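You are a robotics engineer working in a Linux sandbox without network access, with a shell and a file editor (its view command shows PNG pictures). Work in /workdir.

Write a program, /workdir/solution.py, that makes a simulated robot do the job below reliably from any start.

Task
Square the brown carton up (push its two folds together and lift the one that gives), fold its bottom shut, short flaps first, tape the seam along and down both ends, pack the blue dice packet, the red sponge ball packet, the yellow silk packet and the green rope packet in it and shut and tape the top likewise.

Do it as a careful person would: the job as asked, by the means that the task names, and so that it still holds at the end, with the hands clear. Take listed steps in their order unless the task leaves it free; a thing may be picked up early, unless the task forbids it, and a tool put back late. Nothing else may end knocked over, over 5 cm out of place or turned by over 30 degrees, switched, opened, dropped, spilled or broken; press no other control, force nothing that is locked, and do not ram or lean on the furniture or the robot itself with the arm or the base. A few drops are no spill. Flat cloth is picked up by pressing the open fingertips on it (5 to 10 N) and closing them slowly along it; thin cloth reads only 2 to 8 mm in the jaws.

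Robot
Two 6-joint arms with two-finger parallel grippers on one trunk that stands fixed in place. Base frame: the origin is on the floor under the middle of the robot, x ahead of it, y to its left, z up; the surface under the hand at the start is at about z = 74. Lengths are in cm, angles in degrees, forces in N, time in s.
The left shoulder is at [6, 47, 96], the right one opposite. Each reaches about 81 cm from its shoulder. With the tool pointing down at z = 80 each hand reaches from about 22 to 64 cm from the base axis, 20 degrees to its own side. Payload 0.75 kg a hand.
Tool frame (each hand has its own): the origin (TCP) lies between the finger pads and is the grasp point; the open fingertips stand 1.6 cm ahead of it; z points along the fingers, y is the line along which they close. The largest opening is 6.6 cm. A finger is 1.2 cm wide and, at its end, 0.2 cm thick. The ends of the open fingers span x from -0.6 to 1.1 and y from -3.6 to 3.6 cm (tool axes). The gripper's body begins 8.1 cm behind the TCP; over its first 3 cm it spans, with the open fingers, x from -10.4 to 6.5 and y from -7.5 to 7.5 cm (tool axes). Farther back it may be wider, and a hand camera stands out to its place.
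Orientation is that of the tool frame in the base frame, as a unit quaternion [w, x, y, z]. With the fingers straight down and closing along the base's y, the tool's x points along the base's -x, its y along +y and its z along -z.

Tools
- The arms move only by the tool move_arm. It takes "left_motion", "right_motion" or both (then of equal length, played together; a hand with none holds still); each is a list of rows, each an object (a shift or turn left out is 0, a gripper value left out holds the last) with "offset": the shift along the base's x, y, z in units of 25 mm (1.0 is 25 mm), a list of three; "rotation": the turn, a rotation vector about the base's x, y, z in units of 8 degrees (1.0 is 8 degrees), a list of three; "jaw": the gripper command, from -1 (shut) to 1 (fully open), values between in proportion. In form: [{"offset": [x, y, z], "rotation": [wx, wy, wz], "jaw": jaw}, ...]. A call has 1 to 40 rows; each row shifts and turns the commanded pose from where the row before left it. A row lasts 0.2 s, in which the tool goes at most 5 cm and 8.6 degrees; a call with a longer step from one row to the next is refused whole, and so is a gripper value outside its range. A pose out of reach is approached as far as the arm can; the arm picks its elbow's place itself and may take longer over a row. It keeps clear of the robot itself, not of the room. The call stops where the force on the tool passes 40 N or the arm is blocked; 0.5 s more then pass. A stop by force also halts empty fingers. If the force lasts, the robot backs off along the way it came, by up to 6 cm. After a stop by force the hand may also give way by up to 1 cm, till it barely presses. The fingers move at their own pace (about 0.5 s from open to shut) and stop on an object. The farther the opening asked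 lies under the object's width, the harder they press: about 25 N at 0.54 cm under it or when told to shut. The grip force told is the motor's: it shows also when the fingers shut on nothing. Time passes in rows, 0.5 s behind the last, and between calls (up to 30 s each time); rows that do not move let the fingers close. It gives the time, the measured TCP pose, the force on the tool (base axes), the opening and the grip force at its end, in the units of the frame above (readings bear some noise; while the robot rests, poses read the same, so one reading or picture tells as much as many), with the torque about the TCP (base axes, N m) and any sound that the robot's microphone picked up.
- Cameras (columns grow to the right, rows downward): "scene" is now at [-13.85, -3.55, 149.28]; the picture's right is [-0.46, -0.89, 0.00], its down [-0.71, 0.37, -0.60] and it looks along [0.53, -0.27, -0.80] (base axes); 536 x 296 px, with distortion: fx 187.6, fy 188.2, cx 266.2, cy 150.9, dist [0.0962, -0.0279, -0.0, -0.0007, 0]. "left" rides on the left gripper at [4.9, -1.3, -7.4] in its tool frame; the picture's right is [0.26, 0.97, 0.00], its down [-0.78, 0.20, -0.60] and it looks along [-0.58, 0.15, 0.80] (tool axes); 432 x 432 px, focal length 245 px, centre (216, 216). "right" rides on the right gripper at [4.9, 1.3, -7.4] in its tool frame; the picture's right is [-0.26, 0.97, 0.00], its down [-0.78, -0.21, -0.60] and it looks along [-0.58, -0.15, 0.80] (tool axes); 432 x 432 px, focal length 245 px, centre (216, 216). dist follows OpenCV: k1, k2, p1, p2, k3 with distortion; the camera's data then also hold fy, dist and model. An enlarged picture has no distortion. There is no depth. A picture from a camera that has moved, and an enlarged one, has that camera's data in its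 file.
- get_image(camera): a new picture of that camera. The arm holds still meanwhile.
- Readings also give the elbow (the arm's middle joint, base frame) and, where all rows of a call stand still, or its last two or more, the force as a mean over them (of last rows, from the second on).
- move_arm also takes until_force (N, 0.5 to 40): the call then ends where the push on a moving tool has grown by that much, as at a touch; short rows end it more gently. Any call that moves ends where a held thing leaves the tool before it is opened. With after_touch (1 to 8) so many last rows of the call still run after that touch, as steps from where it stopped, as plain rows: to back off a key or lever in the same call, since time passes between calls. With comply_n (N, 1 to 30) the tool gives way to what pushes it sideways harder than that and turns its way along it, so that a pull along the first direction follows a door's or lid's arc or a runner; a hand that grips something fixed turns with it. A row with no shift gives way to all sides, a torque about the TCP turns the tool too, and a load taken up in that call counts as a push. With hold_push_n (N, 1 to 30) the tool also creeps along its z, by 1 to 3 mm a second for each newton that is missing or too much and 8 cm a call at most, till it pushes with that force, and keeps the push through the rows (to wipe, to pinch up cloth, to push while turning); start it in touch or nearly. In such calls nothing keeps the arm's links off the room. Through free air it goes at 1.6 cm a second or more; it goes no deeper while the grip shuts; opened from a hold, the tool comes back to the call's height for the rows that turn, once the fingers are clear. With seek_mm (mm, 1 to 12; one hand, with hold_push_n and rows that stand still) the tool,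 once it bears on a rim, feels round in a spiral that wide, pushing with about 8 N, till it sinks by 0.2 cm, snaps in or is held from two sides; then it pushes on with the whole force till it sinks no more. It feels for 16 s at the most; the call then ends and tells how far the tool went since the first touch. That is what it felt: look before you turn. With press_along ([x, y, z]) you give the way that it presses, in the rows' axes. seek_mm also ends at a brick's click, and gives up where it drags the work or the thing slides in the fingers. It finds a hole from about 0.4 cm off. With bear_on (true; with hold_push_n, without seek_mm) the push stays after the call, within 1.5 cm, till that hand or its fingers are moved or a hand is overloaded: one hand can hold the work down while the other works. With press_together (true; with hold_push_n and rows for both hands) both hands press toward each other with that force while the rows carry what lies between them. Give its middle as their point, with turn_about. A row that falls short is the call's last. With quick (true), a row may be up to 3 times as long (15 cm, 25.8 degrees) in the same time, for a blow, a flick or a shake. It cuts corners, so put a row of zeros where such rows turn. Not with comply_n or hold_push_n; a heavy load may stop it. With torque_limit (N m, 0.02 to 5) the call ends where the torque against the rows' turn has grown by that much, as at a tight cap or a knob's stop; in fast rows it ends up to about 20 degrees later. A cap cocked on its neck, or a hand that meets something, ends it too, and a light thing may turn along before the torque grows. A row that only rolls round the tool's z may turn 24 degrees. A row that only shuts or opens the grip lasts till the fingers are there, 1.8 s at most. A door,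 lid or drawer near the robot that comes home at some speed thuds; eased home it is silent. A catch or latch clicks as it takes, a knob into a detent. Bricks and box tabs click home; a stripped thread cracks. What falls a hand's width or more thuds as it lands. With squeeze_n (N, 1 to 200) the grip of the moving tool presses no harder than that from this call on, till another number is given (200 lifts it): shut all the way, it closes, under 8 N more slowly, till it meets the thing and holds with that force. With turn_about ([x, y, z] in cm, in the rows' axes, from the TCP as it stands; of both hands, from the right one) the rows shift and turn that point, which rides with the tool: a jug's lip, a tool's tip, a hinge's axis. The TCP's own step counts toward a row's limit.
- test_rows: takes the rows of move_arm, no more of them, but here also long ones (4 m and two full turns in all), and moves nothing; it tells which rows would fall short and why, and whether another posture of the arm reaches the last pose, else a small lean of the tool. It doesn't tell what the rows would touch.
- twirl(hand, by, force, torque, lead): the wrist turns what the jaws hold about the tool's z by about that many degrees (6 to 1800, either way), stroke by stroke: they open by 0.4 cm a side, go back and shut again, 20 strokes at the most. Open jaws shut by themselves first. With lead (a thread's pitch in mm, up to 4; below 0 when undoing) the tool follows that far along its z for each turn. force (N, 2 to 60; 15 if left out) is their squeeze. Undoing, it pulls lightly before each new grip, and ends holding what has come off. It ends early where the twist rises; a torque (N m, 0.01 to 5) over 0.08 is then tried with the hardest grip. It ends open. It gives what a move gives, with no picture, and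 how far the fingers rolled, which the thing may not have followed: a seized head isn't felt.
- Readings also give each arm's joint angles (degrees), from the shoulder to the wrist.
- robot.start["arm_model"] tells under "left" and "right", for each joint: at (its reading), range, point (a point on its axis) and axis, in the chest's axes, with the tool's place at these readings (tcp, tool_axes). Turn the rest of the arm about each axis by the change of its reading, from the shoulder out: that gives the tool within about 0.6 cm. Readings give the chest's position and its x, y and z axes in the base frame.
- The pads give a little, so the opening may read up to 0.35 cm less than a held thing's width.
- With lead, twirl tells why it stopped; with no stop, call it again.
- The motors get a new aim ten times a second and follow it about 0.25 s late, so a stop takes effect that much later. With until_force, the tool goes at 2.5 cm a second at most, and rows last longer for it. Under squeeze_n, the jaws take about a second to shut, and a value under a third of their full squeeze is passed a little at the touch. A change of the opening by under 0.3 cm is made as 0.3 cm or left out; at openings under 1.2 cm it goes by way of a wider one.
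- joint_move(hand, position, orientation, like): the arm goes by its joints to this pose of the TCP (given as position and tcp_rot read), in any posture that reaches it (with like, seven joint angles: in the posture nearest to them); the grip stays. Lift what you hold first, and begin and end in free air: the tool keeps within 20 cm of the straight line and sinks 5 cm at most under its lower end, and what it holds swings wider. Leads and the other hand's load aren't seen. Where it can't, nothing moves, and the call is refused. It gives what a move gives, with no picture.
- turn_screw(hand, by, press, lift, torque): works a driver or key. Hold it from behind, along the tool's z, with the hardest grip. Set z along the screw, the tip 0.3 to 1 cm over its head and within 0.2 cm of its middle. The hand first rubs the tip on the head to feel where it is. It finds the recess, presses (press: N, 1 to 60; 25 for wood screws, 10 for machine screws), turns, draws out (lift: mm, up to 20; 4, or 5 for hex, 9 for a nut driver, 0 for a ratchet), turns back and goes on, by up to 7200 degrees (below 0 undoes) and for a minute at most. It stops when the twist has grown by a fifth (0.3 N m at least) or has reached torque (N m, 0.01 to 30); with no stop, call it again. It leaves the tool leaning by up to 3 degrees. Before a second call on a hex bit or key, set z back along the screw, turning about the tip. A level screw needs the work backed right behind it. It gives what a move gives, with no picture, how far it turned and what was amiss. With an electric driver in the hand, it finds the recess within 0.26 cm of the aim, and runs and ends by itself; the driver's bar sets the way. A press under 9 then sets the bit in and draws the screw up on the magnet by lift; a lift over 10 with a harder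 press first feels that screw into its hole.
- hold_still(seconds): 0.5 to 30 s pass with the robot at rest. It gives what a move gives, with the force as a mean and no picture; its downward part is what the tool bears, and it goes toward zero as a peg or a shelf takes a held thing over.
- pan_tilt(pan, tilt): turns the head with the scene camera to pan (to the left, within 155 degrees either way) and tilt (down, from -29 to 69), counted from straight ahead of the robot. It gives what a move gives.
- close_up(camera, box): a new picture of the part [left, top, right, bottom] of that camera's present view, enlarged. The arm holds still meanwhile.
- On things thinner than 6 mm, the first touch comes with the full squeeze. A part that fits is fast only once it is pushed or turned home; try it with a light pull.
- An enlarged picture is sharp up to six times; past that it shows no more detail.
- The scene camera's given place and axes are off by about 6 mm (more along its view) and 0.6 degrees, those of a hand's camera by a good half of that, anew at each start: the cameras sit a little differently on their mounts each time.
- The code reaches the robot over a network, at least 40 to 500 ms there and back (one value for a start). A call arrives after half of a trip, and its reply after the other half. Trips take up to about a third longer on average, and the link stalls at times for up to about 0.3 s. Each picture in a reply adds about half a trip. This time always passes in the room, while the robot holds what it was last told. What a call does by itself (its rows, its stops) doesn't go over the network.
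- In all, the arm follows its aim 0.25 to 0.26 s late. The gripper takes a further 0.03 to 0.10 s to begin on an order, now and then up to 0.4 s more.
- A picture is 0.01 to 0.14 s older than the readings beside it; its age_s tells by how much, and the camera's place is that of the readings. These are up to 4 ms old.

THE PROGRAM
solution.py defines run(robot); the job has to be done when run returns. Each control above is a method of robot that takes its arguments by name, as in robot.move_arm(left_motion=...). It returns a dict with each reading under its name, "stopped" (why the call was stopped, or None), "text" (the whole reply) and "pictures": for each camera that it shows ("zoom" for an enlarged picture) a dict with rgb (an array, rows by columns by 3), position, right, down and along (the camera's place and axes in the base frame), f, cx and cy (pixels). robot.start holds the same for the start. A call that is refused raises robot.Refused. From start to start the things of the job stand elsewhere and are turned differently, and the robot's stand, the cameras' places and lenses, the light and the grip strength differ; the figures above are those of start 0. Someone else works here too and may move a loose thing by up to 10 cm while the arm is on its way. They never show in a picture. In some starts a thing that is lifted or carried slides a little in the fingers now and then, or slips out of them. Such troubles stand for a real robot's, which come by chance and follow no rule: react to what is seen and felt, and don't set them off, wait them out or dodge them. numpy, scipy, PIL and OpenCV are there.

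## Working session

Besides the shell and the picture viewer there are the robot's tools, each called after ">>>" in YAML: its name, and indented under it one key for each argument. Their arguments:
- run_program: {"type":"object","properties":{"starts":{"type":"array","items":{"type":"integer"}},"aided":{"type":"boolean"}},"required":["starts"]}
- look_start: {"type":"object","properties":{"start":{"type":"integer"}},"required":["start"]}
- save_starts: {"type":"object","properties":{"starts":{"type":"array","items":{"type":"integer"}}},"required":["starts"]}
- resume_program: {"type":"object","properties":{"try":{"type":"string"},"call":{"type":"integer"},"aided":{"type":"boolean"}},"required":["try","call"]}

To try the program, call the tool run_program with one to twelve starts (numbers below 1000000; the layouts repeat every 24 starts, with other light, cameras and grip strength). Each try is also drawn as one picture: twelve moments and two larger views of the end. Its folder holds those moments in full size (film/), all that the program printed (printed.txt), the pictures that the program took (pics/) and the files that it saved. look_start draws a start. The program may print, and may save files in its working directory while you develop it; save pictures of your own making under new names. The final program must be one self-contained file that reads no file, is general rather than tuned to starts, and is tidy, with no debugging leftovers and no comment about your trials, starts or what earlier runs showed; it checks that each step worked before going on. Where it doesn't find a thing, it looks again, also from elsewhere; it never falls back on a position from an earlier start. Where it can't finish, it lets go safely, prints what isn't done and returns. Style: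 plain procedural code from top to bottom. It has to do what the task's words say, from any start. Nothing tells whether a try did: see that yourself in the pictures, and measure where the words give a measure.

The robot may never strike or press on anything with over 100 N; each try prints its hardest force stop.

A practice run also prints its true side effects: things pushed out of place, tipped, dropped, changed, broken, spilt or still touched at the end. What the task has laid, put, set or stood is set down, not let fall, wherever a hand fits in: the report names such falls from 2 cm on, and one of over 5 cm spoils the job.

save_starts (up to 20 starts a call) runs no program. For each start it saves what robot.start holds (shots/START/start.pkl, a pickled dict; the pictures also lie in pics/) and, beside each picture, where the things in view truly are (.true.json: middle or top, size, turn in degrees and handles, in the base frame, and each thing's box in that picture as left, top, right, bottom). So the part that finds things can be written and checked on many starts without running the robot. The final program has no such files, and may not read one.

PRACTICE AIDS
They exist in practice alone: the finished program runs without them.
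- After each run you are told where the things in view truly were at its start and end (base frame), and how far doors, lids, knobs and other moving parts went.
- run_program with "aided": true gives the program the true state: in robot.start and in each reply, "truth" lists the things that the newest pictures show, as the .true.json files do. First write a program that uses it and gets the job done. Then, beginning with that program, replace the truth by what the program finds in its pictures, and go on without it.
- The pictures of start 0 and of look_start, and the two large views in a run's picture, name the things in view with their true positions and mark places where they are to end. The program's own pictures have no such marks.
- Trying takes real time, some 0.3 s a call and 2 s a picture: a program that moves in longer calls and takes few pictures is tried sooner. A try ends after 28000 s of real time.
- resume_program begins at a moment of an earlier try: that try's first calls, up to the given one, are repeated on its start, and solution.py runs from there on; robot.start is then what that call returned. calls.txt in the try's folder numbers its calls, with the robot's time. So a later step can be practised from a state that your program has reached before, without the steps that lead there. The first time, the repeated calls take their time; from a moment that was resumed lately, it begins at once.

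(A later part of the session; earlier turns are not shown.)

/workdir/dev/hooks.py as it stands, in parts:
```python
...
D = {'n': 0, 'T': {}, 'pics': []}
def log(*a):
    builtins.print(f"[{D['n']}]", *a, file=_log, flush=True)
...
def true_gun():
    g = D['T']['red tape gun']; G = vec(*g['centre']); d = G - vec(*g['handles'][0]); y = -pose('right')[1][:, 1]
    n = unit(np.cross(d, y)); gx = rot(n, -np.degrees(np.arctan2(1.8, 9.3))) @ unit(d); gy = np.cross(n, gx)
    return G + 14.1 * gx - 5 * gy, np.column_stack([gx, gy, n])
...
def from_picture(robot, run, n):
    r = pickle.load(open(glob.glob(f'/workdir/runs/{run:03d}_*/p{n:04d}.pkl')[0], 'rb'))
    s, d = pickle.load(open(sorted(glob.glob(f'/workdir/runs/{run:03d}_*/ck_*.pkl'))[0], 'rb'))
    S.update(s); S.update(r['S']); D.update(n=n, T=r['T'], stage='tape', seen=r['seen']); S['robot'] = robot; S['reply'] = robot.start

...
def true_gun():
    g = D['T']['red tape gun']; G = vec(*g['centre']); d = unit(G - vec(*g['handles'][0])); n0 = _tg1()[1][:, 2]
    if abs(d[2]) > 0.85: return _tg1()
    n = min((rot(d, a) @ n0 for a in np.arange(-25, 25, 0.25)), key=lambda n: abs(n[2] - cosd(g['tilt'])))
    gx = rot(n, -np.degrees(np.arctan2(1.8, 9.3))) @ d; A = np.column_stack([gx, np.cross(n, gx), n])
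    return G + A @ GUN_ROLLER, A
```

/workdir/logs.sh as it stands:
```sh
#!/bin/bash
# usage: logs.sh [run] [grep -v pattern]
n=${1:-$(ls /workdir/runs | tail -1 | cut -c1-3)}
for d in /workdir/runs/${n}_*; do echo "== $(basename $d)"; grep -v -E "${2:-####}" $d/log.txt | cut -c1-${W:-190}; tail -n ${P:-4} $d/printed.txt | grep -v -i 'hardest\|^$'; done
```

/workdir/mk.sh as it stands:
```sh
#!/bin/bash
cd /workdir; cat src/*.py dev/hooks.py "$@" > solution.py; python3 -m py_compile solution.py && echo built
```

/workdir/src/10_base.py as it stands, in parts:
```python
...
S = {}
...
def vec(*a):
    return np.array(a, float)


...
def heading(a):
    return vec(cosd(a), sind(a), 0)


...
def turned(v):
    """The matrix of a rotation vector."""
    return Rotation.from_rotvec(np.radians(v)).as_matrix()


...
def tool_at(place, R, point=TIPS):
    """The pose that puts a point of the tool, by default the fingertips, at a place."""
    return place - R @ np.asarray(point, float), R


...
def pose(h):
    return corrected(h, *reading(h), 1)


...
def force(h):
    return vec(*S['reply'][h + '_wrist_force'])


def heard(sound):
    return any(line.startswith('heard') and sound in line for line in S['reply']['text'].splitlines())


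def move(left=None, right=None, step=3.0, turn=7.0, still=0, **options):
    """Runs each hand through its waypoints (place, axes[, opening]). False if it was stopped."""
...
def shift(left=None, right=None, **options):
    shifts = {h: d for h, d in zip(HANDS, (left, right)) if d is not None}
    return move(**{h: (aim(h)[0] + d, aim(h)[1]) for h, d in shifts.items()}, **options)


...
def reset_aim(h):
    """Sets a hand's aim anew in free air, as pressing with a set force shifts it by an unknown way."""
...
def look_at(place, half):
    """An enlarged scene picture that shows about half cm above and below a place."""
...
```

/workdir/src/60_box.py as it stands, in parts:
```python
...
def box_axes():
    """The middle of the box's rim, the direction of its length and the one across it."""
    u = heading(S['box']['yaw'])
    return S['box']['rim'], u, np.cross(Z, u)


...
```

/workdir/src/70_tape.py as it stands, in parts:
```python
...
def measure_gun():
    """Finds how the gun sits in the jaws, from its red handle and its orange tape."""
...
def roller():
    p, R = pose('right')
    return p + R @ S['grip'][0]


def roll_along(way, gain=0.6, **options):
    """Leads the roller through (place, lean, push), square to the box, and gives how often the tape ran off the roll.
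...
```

```bash
cd /workdir && W=250 ./logs.sh "" NONE
```

```text
== 098_start4
[952] seat [41.9 -0.4 -1.2 -3.8] 57 true tilt 90 est 89.5
[955]   >> heard: snap
[969] -2 0.7  | 0 [-13.    0.1  -2.4] l58 t90 y1.5 | 0 [-13.2   0.   -4. ] l58 t89 y1.9 | 0 [-13.1  -0.3  -5.7] l58 t89 y1.3
[984] -4 0.7  | 0 [-13.1  -0.1  -2.4] l58 t90 y-0.5 | 0 [-13.3  -0.   -4.3] l57 t90 y-0.7 | 0 [-13.1   0.1  -5.6] l58 t89 y0.5
[999] -6 0.7  | 0 [-13.2   0.1  -2.5] l57 t90 y-2.6 | 0 [-13.2  -0.2  -4.3] l57 t89 y-3.0 | 0 [-13.2  -0.3  -5.7] l57 t89 y-2.9
[1014] -8 0.7  | 0 [-13.2   0.1  -2.5] l57 t90 y-4.9 | 0 [-13.2  -0.2  -4.4] l57 t89 y-5.1 | 0 [-13.1  -0.   -5.7] l57 t89 y-4.4
[1029] -10 0.7  | 0 [-13.2   0.2  -2.4] l57 t90 y-6.3 | 0 [-13.2   0.2  -4.3] l57 t90 y-6.3 | 0 [-13.2   0.1  -6. ] l57 t90 y-6.9
[1044] -4 0.2  | 0 [-14.    0.1  -2.8] l56 t90 y-0.3 | 0 [-13.9   0.1  -4.4] l57 t90 y-0.7 | 0 [-14.    0.1  -5.9] l56 t89 y0.1
[1059] -2 1.4  | 0 [-13.2  -0.1  -3.2] l55 t90 y1.8 | 0 [-13.2  -0.1  -4.8] l55 t90 y1.8 | 0 [-13.2  -0.   -6.4] l55 t90 y1.7
[1074] -4 1.4  | 0 [-13.    0.3  -3. ] l55 t91 y-0.7 | 0 [-13.2   0.1  -5. ] l55 t90 y-0.4 | 0 [-13.1  -0.1  -6.4] l55 t90 y-1.1
[1089] -6 1.4  | 0 [-13.2   0.4  -3.2] l54 t91 y-2.2 | 0 [-13.2   0.3  -5. ] l54 t90 y-2.4 | 0 [-13.2   0.3  -6.6] l54 t90 y-2.4
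[1104] -8 1.4  | 0 [-13.2   0.5  -3.3] l54 t91 y-4.3 | 0 [-13.1   0.3  -5. ] l54 t91 y-4.9 | 0 [-13.1   0.2  -6.5] l54 t90 y-4.4
```

```bash
cd /workdir && cat > dev/x1.py <<'E'
_ra=roller_at
def roller_at(place,lean):
    p,R=_ra(place,lean); return tool_at(place,turned(D.get('rock',np.zeros(3)))@R,S['grip'][0])
def run(robot):
    from_picture(robot,95,951); D['dbg']=0
    measure_gun()
    rim,u,w=box_axes(); D['at']=rim; B=np.column_stack([u,w,Z])
    at=lambda a,h: rim+u*a+Z*h
    shift(right=Z*3); reset_aim('right'); S['lag']=vec(0,0,2.5)
    roll_along([(at(-5,6),20,0),(at(-14,6),40,0),(at(-15,3),58,0)])
    L=64
    for yaw,F in ((-3,1),(-3,2),(-3,3),(-3,4),(-3,5),(-3,6)):
        D['rock']=Z*yaw+u*2
        roll_along([(at(-15,z),L,0) for z in (2,1.5,1)])
        roll_along([(at(-12.65,0.6),L,k) for k in (-1,0.5,1.2)]); s=''
        for z in (0.4,-0.9,-2.2,-3.5):
            move(right=tool_at(at(-11.45,z)+S['lag'],turned(S['twist'])@roller_at(rim,L)[1],S['grip'][0]),step=0.4,still=3,hold_push_n=F,press_along=u.tolist())
            n=int(heard('rip')); look_at(at(-18,6),18); g=D['T']['red tape gun']; c,G=true_gun()
            s+=f" | {n} {(c-rim)@B} e{(roller()-rim)@u:.1f} F{force('right')@u:.0f} l{np.degrees(np.arctan2(G[:,0]@u,-G[2,0])):.0f} y{np.degrees(np.arcsin(G[:,2]@heading(-16.5))):.0f}"
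        log(F,s,D['T']['brown carton']['centre'])
        S['lag']-=u*(S['lag']@u)
        roll_along([(at(-17,-3),L,0),(at(-18,2),L,0),(at(-18,7),L,0)],gain=0); reset_aim('right')
E
./mk.sh dev/x1.py
```

```text
built
```

>>> resume_program:
  try: "095_start4"
  call: 951
  aided: true

```text
start 4: the program ran to its end; ended at 1809 s after 114 calls; force stops 0; side effects: post carton back top is still touched; post gun is still touched; picture: runs/099_start4/film.png
truly, at the start (base frame, cm): blue dice packet middle [50.9, 4.5, 76.0], turned 3.0 degrees; brown carton inside top [34.7, -18.7, 81.8], turned -8.0 degrees; red sponge ball packet middle [45.3, 11.0, 76.5], turned -2.0 degrees; yellow silk packet middle [50.3, 17.6, 75.8], turned 2.0 degrees; green rope packet middle [46.2, 23.8, 76.3], turned -3.0 degrees; brown carton left bottom flap middle [30.7, -22.3, 74.8], turned to 0.0 degrees (shut 90.0, open 0.0); brown carton front bottom flap middle [34.1, -23.1, 74.2], turned to 0.0 degrees (shut 90.0, open 0.0); brown carton left wall middle [31.8, -13.9, 74.8], turned to 2.0 degrees (shut 90.0, open 0.0); brown carton back bottom flap middle [49.0, -25.1, 75.1], turned to 0.0 degrees (shut 90.0, open 0.0); brown carton back wall middle [50.2, -16.3, 75.1], turned to 178.0 degrees (shut 90.0, open 0.0); brown carton left top flap middle [33.0, -5.4, 74.8], turned to 0.0 degrees (shut 90.0, open 0.0); brown carton front top flap middle [36.5, -5.5, 74.2], turned to 0.0 degrees (shut 90.0, open 0.0); brown carton back top flap middle [51.3, -7.5, 75.1], turned to 0.0 degrees (shut 90.0, open 0.0); red tape gun middle [44.4, -43.8, 76.9], turned 17.0 degrees; stock tray middle [48.3, 14.0, 74.6], turned 0.0 degrees; carton leaflet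 middle [74.7, -12.8, 87.3], turned -89.0 degrees
truly, at the end (base frame, cm): brown carton middle [36.3, -22.3, 79.2], turned 163.0 degrees; brown carton back top flap middle [39.5, -11.2, 84.3], turned to 90.3 degrees (shut 90.0, open 0.0); brown carton back wall middle [40.6, -7.6, 79.2], turned to 90.3 degrees (shut 90.0, open 0.0); brown carton left top flap middle [45.5, -17.0, 83.9], turned to 90.1 degrees (shut 90.0, open 0.0); red tape gun middle [10.7, -7.3, 101.3], turned -24.0 degrees; brown carton front top flap middle [37.4, -18.6, 84.4], turned to 88.9 degrees (shut 90.0, open 0.0); brown carton right top flap middle [31.4, -12.8, 83.9], turned to 90.0 degrees (shut 90.0, open 0.0); brown carton left bottom flap middle [45.5, -17.0, 74.5], turned to 89.7 degrees (shut 90.0, open 0.0); brown carton right wall middle [27.7, -11.7, 79.2], turned to 89.7 degrees (shut 90.0, open 0.0); stock tray middle [48.5, 13.8, 74.6], turned 1.0 degrees; carton leaflet middle [74.7, -12.8, 87.3], turned -89.0 degrees
truly, parts that move: brown carton left bottom flap turns from 90 (shut) to 0 (open) degrees: 0 at the start, 0 to 89.7 on the way, 89.7 at the end; brown carton front bottom flap turns from 90 (shut) to 0 (open) degrees: 0 at the start, 0 to 0 on the way, 0 at the end; brown carton left wall turns from 90 (shut) to 0 (open) degrees: 2 at the start, 2 to 89.7 on the way, 89.7 at the end; brown carton back bottom flap turns from 90 (shut) to 0 (open) degrees: 0 at the start, 0 to 0 on the way, 0 at the end; brown carton back wall turns from 90 (shut) to 0 (open) degrees: 178 at the start, 90.3 to 178 on the way, 90.3 at the end; brown carton left top flap turns from 90 (shut) to 0 (open) degrees: 0 at the start, 0 to 91.4 on the way, 90.1 at the end; brown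 carton front top flap turns from 90 (shut) to 0 (open) degrees: 0 at the start, 0 to 90.4 on the way, 88.9 at the end; brown carton back top flap turns from 90 (shut) to 0 (open) degrees: 0 at the start, 0 to 90.4 on the way, 90.3 at the end
```

```bash
cd /workdir && W=250 ./logs.sh "" NONE
```

```text
== 099_start4
[952] seat [41.9 -0.4 -1.2 -3.8] 57 true tilt 90 est 89.5
[955]   >> heard: snap
[971] 1  | 0 [-13.1   0.   -1.6] e-11.6 F-9 l57 y1 | 0 [-13.    0.2  -2.4] e-11.3 F-3 l55 y1 | 0 [-13.1   0.3  -3.9] e-11.1 F-4 l54 y0 | 0 [-13.1   0.3  -5.2] e-11.1 F-4 l54 y0 [36.2, -22.3, 79.2]
[989] 2  | 0 [-13.1  -0.4  -2.1] e-11.2 F-7 l56 y0 | 0 [-13.1   0.1  -3.1] e-11.0 F-7 l54 y0 | 0 [-13.1   0.3  -4.5] e-10.9 F-6 l53 y-0 | 0 [-13.2   0.3  -5.7] e-10.9 F-5 l53 y-0 [36.2, -22.3, 79.2]
[1007] 3  | 0 [-13.3  -0.5  -2.2] e-11.0 F-9 l55 y-1 | 0 [-13.1   0.2  -3.2] e-10.9 F-6 l54 y-0 | 0 [-13.    0.2  -4.3] e-10.9 F-6 l54 y-0 | 0 [-13.2   0.3  -5.7] e-10.8 F-6 l53 y-1 [36.2, -22.3, 79.2]
[1010]   >> heard: snap
[1025] 4  | 0 [-13.1  -0.3  -2.2] e-10.9 F-8 l55 y-1 | 0 [-13.    0.2  -3. ] e-10.9 F-5 l53 y-0 | 0 [-13.1   0.4  -4.4] e-10.8 F-6 l53 y-0 | 1 [-13.1   0.4  -5.8] e-10.8 F-7 l52 y-1 [36.2, -22.3, 79.2]
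[1028]   >> heard: snap
[1042]   >> heard: snap, rip
[1043] 5  | 0 [-13.2  -0.2  -2.5] e-10.9 F-8 l54 y-1 | 0 [-13.1   0.2  -3.3] e-10.8 F-6 l53 y-1 | 1 [-13.    0.6  -4.5] e-10.8 F-7 l53 y-0 | 1 [-13.1   0.8  -5.8] e-10.7 F-8 l52 y-0 [36.3, -22.3, 79.2]
[1046]   >> heard: snap
[1060]   >> heard: snap, rip
[1061] 6  | 0 [-13.2  -0.1  -2.4] e-10.9 F-9 l54 y-2 | 0 [-13.2   0.3  -3.3] e-10.8 F-6 l52 y-1 | 1 [-13.    0.6  -4.6] e-10.7 F-8 l52 y-1 | 1 [-13.1   0.7  -5.9] e-10.6 F-7 l52 y-2 [36.3, -22.3, 79.2]
[1064]   >> heard: snap
```

```bash
cd /workdir && sed -i 's/L=64/L=69/; s/for yaw,F in .*/for yaw,F in ((-3,5),(-3,7),(-3,9),(0,7),(-3,11)):/; s/for z in (0.4,-0.9,-2.2,-3.5)/for z in (1.2,-0.1,-1.4,-2.7)/; s/at(-12.65,0.6),L,k/at(-12.65,1.0),L,k/' dev/x1.py && ./mk.sh dev/x1.py
```

```text
built
```

>>> resume_program:
  try: "095_start4"
  call: 951
  aided: true

```text
start 4: the program ran to its end; ended at 1782 s after 96 calls; force stops 0; side effects: post carton back top is still touched; post gun is still touched; picture: runs/100_start4/film.png
truly, at the start (base frame, cm): blue dice packet middle [50.9, 4.5, 76.0], turned 3.0 degrees; brown carton inside top [34.7, -18.7, 81.8], turned -8.0 degrees; red sponge ball packet middle [45.3, 11.0, 76.5], turned -2.0 degrees; yellow silk packet middle [50.3, 17.6, 75.8], turned 2.0 degrees; green rope packet middle [46.2, 23.8, 76.3], turned -3.0 degrees; brown carton left bottom flap middle [30.7, -22.3, 74.8], turned to 0.0 degrees (shut 90.0, open 0.0); brown carton front bottom flap middle [34.1, -23.1, 74.2], turned to 0.0 degrees (shut 90.0, open 0.0); brown carton left wall middle [31.8, -13.9, 74.8], turned to 2.0 degrees (shut 90.0, open 0.0); brown carton back bottom flap middle [49.0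, -25.1, 75.1], turned to 0.0 degrees (shut 90.0, open 0.0); brown carton back wall middle [50.2, -16.3, 75.1], turned to 178.0 degrees (shut 90.0, open 0.0); brown carton left top flap middle [33.0, -5.4, 74.8], turned to 0.0 degrees (shut 90.0, open 0.0); brown carton front top flap middle [36.5, -5.5, 74.2], turned to 0.0 degrees (shut 90.0, open 0.0); brown carton back top flap middle [51.3, -7.5, 75.1], turned to 0.0 degrees (shut 90.0, open 0.0); red tape gun middle [44.4, -43.8, 76.9], turned 17.0 degrees; stock tray middle [48.3, 14.0, 74.6], turned 0.0 degrees; carton leaflet middle [74.7, -12.8, 87.3], turned -89.0 degrees
truly, at the end (base frame, cm): brown carton middle [39.2, -23.2, 79.2], turned 168.0 degrees; brown carton back top flap middle [41.6, -11.9, 84.3], turned to 90.3 degrees (shut 90.0, open 0.0); brown carton back wall middle [42.5, -8.2, 79.2], turned to 90.4 degrees (shut 90.0, open 0.0); brown carton right top flap middle [33.7, -14.1, 83.9], turned to 90.0 degrees (shut 90.0, open 0.0); red tape gun middle [9.4, -7.3, 100.3], turned -29.0 degrees; brown carton front top flap middle [40.0, -19.5, 84.4], turned to 89.1 degrees (shut 90.0, open 0.0); brown carton right wall middle [29.9, -13.3, 79.2], turned to 89.6 degrees (shut 90.0, open 0.0); brown carton left bottom flap middle [48.0, -17.3, 74.5], turned to 89.7 degrees (shut 90.0, open 0.0); stock tray middle [48.5, 13.8, 74.6], turned 1.0 degrees; carton leaflet middle [74.7, -12.8, 87.3], turned -89.0 degrees
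truly, parts that move: brown carton left bottom flap turns from 90 (shut) to 0 (open) degrees: 0 at the start, 0 to 89.7 on the way, 89.7 at the end; brown carton front bottom flap turns from 90 (shut) to 0 (open) degrees: 0 at the start, 0 to 0 on the way, 0 at the end; brown carton left wall turns from 90 (shut) to 0 (open) degrees: 2 at the start, 2 to 89.7 on the way, 89.6 at the end; brown carton back bottom flap turns from 90 (shut) to 0 (open) degrees: 0 at the start, 0 to 0 on the way, 0 at the end; brown carton back wall turns from 90 (shut) to 0 (open) degrees: 178 at the start, 90.3 to 178 on the way, 90.4 at the end; brown carton left top flap turns from 90 (shut) to 0 (open) degrees: 0 at the start, 0 to 91.4 on the way, 90.1 at the end; brown carton front top flap turns from 90 (shut) to 0 (open) degrees: 0 at the start, 0 to 90.4 on the way, 89.1 at the end; brown carton back top flap turns from 90 (shut) to 0 (open) degrees: 0 at the start, 0 to 90.4 on the way, 90.3 at the end
```

```bash
cd /workdir && W=250 ./logs.sh "" NONE
```

```text
== 100_start4
[952] seat [41.9 -0.4 -1.2 -3.8] 57 true tilt 90 est 89.5
[955]   >> heard: snap
[971] 5  | 0 [-13.1  -0.1  -1.5] e-11.3 F-9 l59 y0 | 0 [-13.1   0.4  -2.3] e-11.1 F-6 l58 y-0 | 1 [-13.1   0.5  -3.7] e-11.0 F-7 l57 y-1 | 1 [-13.2   0.6  -5.1] e-11.0 F-8 l57 y-0 [36.2, -22.3, 79.2]
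[974]   >> heard: snap
[988]   >> heard: snap, rip
[989] 7  | 0 [-13.2  -0.1  -2. ] e-11.1 F-10 l59 y-2 | 1 [-13.2   0.4  -2.8] e-11.0 F-8 l57 y-1 | 1 [-13.1   0.7  -4.1] e-10.9 F-9 l57 y-0 | 1 [-13.4  -0.8  -5.9] e-10.5 F-10 l55 y-13 [36.3, -22.3, 79.2]
[992]   >> heard: snap
[1006]   >> heard: snap, rip
[1007] 9  | 0 [-13.3  -2.1  -1.7] e-11.1 F-10 l60 y-13 | 1 [-13.3  -1.3  -2.9] e-11.0 F-10 l57 y-12 | 1 [-13.2  -1.1  -4.2] e-10.8 F-10 l56 y-12 | 1 [-12.4  -1.4  -5.7] e-9.8 F-9 l55 y-13 [37.2, -22.6, 79.2]
[1010]   >> heard: snap
[1024]   >> heard: snap, rip
[1025] 7  | 0 [-12.5  -2.8  -1.5] e-10.3 F-7 l61 y-10 | 0 [-12.5  -2.1  -2.8] e-10.3 F-8 l59 y-11 | 1 [-12.4  -1.9  -4. ] e-10.3 F-9 l58 y-10 | 1 [-12.4  -1.7  -5.4] e-10.2 F-10 l57 y-10 [37.2, -22.6, 79.2]
[1028]   >> heard: snap
[1042]   >> heard: snap, rip
[1043] 11  | 0 [-12.6  -2.5  -1.6] e-10.3 F-10 l60 y-14 | 1 [-12.5  -1.7  -3. ] e-10.2 F-12 l58 y-13 | 1 [-11.7  -1.8  -4.6] e-8.9 F-9 l55 y-14 | 1 [-10.8  -2.   -6. ] e-7.7 F-10 l54 y-15 [39.2, -23.2, 79.2]
[1046]   >> heard: snap
```

```bash
cd /workdir && cat > dev/x1.py <<'E'
def run(robot):
    from_picture(robot,95,923); D['dbg']=0
    rim,u,w=box_axes(); D['at']=rim; B=np.column_stack([u,w,Z])
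    at=lambda a,h: rim+u*a+Z*h+w*0.3
    L=8
    for F in (2,3,4,5,6,8):
        roll_along([(at(15.5,3),L,0)]*2); measure_gun()
        roll_along([(at(15, z), L, 0) for z in (0, -2.5, -4.5, -5.3)])
        roll_along([(at(12.6, -5.3), L, k) for k in (1, -0.1)]); s=''
        for z in (-5.3,-4,-2.6,-1.2):
            move(right=tool_at(at(12.5,z)+S['lag'],turned(S['twist'])@roller_at(rim,L)[1],S['grip'][0]),step=0.4,still=3,hold_push_n=F,press_along=(-u).tolist())
            n=int(heard('rip')); look_at(at(12,6),15); c,G=true_gun()
            s+=f" | {n} e{(roller()-rim)@B} F{force('right')@u:.0f} l{np.degrees(np.arctan2(G[:,0]@u,-G[2,0])):.0f} p{(pose('right')[0]-roller_at(at(12.6,z),L)[0])@u:.1f}"
        log(F,s,D['T']['brown carton']['centre'])
        S['lag']-=u*(S['lag']@u)
        roll_along([(at(17,-1),L,0),(at(17,5),L,0),(at(16,11),L,0)],gain=0); reset_aim('right')
E
./mk.sh dev/x1.py
```

```text
built
```

>>> resume_program:
  try: "095_start4"
  call: 923
  aided: true

```text
start 4: the program ran to its end; ended at 1787 s after 126 calls; force stops 0; side effects: post carton back top is still touched; post carton front top is still touched; post gun is still touched; picture: runs/101_start4/film.png
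truly, at the start (base frame, cm): blue dice packet middle [50.9, 4.5, 76.0], turned 3.0 degrees; brown carton inside top [34.7, -18.7, 81.8], turned -8.0 degrees; red sponge ball packet middle [45.3, 11.0, 76.5], turned -2.0 degrees; yellow silk packet middle [50.3, 17.6, 75.8], turned 2.0 degrees; green rope packet middle [46.2, 23.8, 76.3], turned -3.0 degrees; brown carton left bottom flap middle [30.7, -22.3, 74.8], turned to 0.0 degrees (shut 90.0, open 0.0); brown carton front bottom flap middle [34.1, -23.1, 74.2], turned to 0.0 degrees (shut 90.0, open 0.0); brown carton left wall middle [31.8, -13.9, 74.8], turned to 2.0 degrees (shut 90.0, open 0.0); brown carton back bottom flap middle [49.0, -25.1, 75.1], turned to 0.0 degrees (shut 90.0, open 0.0); brown carton back wall middle [50.2, -16.3, 75.1], turned to 178.0 degrees (shut 90.0, open 0.0); brown carton left top flap middle [33.0, -5.4, 74.8], turned to 0.0 degrees (shut 90.0, open 0.0); brown carton front top flap middle [36.5, -5.5, 74.2], turned to 0.0 degrees (shut 90.0, open 0.0); brown carton back top flap middle [51.3, -7.5, 75.1], turned to 0.0 degrees (shut 90.0, open 0.0); red tape gun middle [44.4, -43.8, 76.9], turned 17.0 degrees; stock tray middle [48.3, 14.0, 74.6], turned 0.0 degrees; carton leaflet middle [74.7, -12.8, 87.3], turned -89.0 degrees
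truly, at the end (base frame, cm): brown carton middle [34.6, -21.6, 79.2], turned 165.0 degrees; brown carton front top flap middle [35.5, -17.9, 84.3], turned to 90.4 degrees (shut 90.0, open 0.0); brown carton back top flap middle [37.5, -10.4, 84.3], turned to 90.5 degrees (shut 90.0, open 0.0); brown carton right top flap middle [29.4, -12.3, 83.8], turned to 92.1 degrees (shut 90.0, open 0.0); red tape gun middle [57.1, -19.9, 110.3], turned -7.0 degrees; brown carton left top flap middle [43.6, -16.1, 83.8], turned to 92.2 degrees (shut 90.0, open 0.0); brown carton back wall middle [38.5, -6.8, 79.2], turned to 90.3 degrees (shut 90.0, open 0.0); brown carton right wall middle [25.7, -11.3, 79.2], turned to 89.7 degrees (shut 90.0, open 0.0); brown carton left wall middle [47.3, -17.1, 79.2], turned to 89.7 degrees (shut 90.0, open 0.0); brown carton left bottom flap middle [43.6, -16.1, 74.5], turned to 89.7 degrees (shut 90.0, open 0.0); stock tray middle [48.5, 13.8, 74.6], turned 1.0 degrees; carton leaflet middle [74.7, -12.8, 87.3], turned -89.0 degrees
truly, parts that move: brown carton left bottom flap turns from 90 (shut) to 0 (open) degrees: 0 at the start, 0 to 89.7 on the way, 89.7 at the end; brown carton front bottom flap turns from 90 (shut) to 0 (open) degrees: 0 at the start, 0 to 0 on the way, 0 at the end; brown carton left wall turns from 90 (shut) to 0 (open) degrees: 2 at the start, 2 to 89.7 on the way, 89.7 at the end; brown carton back bottom flap turns from 90 (shut) to 0 (open) degrees: 0 at the start, 0 to 0 on the way, 0 at the end; brown carton back wall turns from 90 (shut) to 0 (open) degrees: 178 at the start, 90.3 to 178 on the way, 90.3 at the end; brown carton left top flap turns from 90 (shut) to 0 (open) degrees: 0 at the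 start, 0 to 92.4 on the way, 92.2 at the end; brown carton front top flap turns from 90 (shut) to 0 (open) degrees: 0 at the start, 0 to 90.5 on the way, 90.4 at the end; brown carton back top flap turns from 90 (shut) to 0 (open) degrees: 0 at the start, 0 to 90.5 on the way, 90.5 at the end
```

```bash
cd /workdir && W=250 ./logs.sh "" seat
```

```text
== 101_start4
[940] 2  | 0 e[12.5 -0.5 -5.4] F17 l7 p-0.5 | 1 e[12.2 -0.6 -3.9] F18 l10 p-1.2 | 1 e[12.  -1.  -2.3] F20 l12 p-1.9 | 1 e[11.9 -1.1 -0.9] F21 l14 p-2.6 [36.2, -22.3, 79.2]
[943]   >> heard: snap
[961] 3  | 0 e[12.6 -0.4 -5.4] F17 l7 p-0.3 | 1 e[12.3 -0.6 -3.9] F18 l9 p-1.1 | 1 e[12.1 -0.9 -2.3] F21 l11 p-1.9 | 1 e[11.8 -1.  -0.8] F21 l13 p-2.7 [36.2, -22.3, 79.2]
[964]   >> heard: snap
[982] 4  | 0 e[12.6 -0.5 -5.4] F17 l8 p-0.4 | 1 e[12.4 -0.8 -3.9] F19 l9 p-1.2 | 1 e[12.2 -1.  -2.4] F21 l11 p-2.0 | 0 e[11.9 -1.2 -0.9] F22 l14 p-2.8 [36.2, -22.3, 79.2]
[985]   >> heard: snap
[1003] 5  | 0 e[12.7 -0.5 -5.3] F18 l7 p-0.5 | 1 e[12.4 -0.8 -3.8] F20 l9 p-1.3 | 1 e[12.2 -1.1 -2.2] F21 l12 p-2.2 | 0 e[11.7 -1.3 -0.8] F23 l15 p-3.2 [36.2, -22.3, 79.2]
[1006]   >> heard: snap
[1024] 6  | 0 e[12.7 -0.6 -5.5] F18 l8 p-0.6 | 1 e[12.3 -0.8 -4. ] F19 l10 p-1.4 | 1 e[12.1 -1.1 -2.4] F21 l12 p-2.3 | 0 e[11.6 -1.3 -0.9] F22 l15 p-3.3 [36.2, -22.3, 79.2]
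[1027]   >> heard: snap
[1045] 8  | 0 e[12.6 -0.5 -5.4] F17 l8 p-0.7 | 1 e[12.3 -0.8 -3.7] F20 l10 p-1.6 | 1 e[12.1 -1.1 -2.2] F21 l14 p-2.7 | 0 e[ 9.8 -0.7 -0.8] F20 l14 p-4.7 [34.6, -21.6, 79.2]
[1048]   >> heard: snap
```

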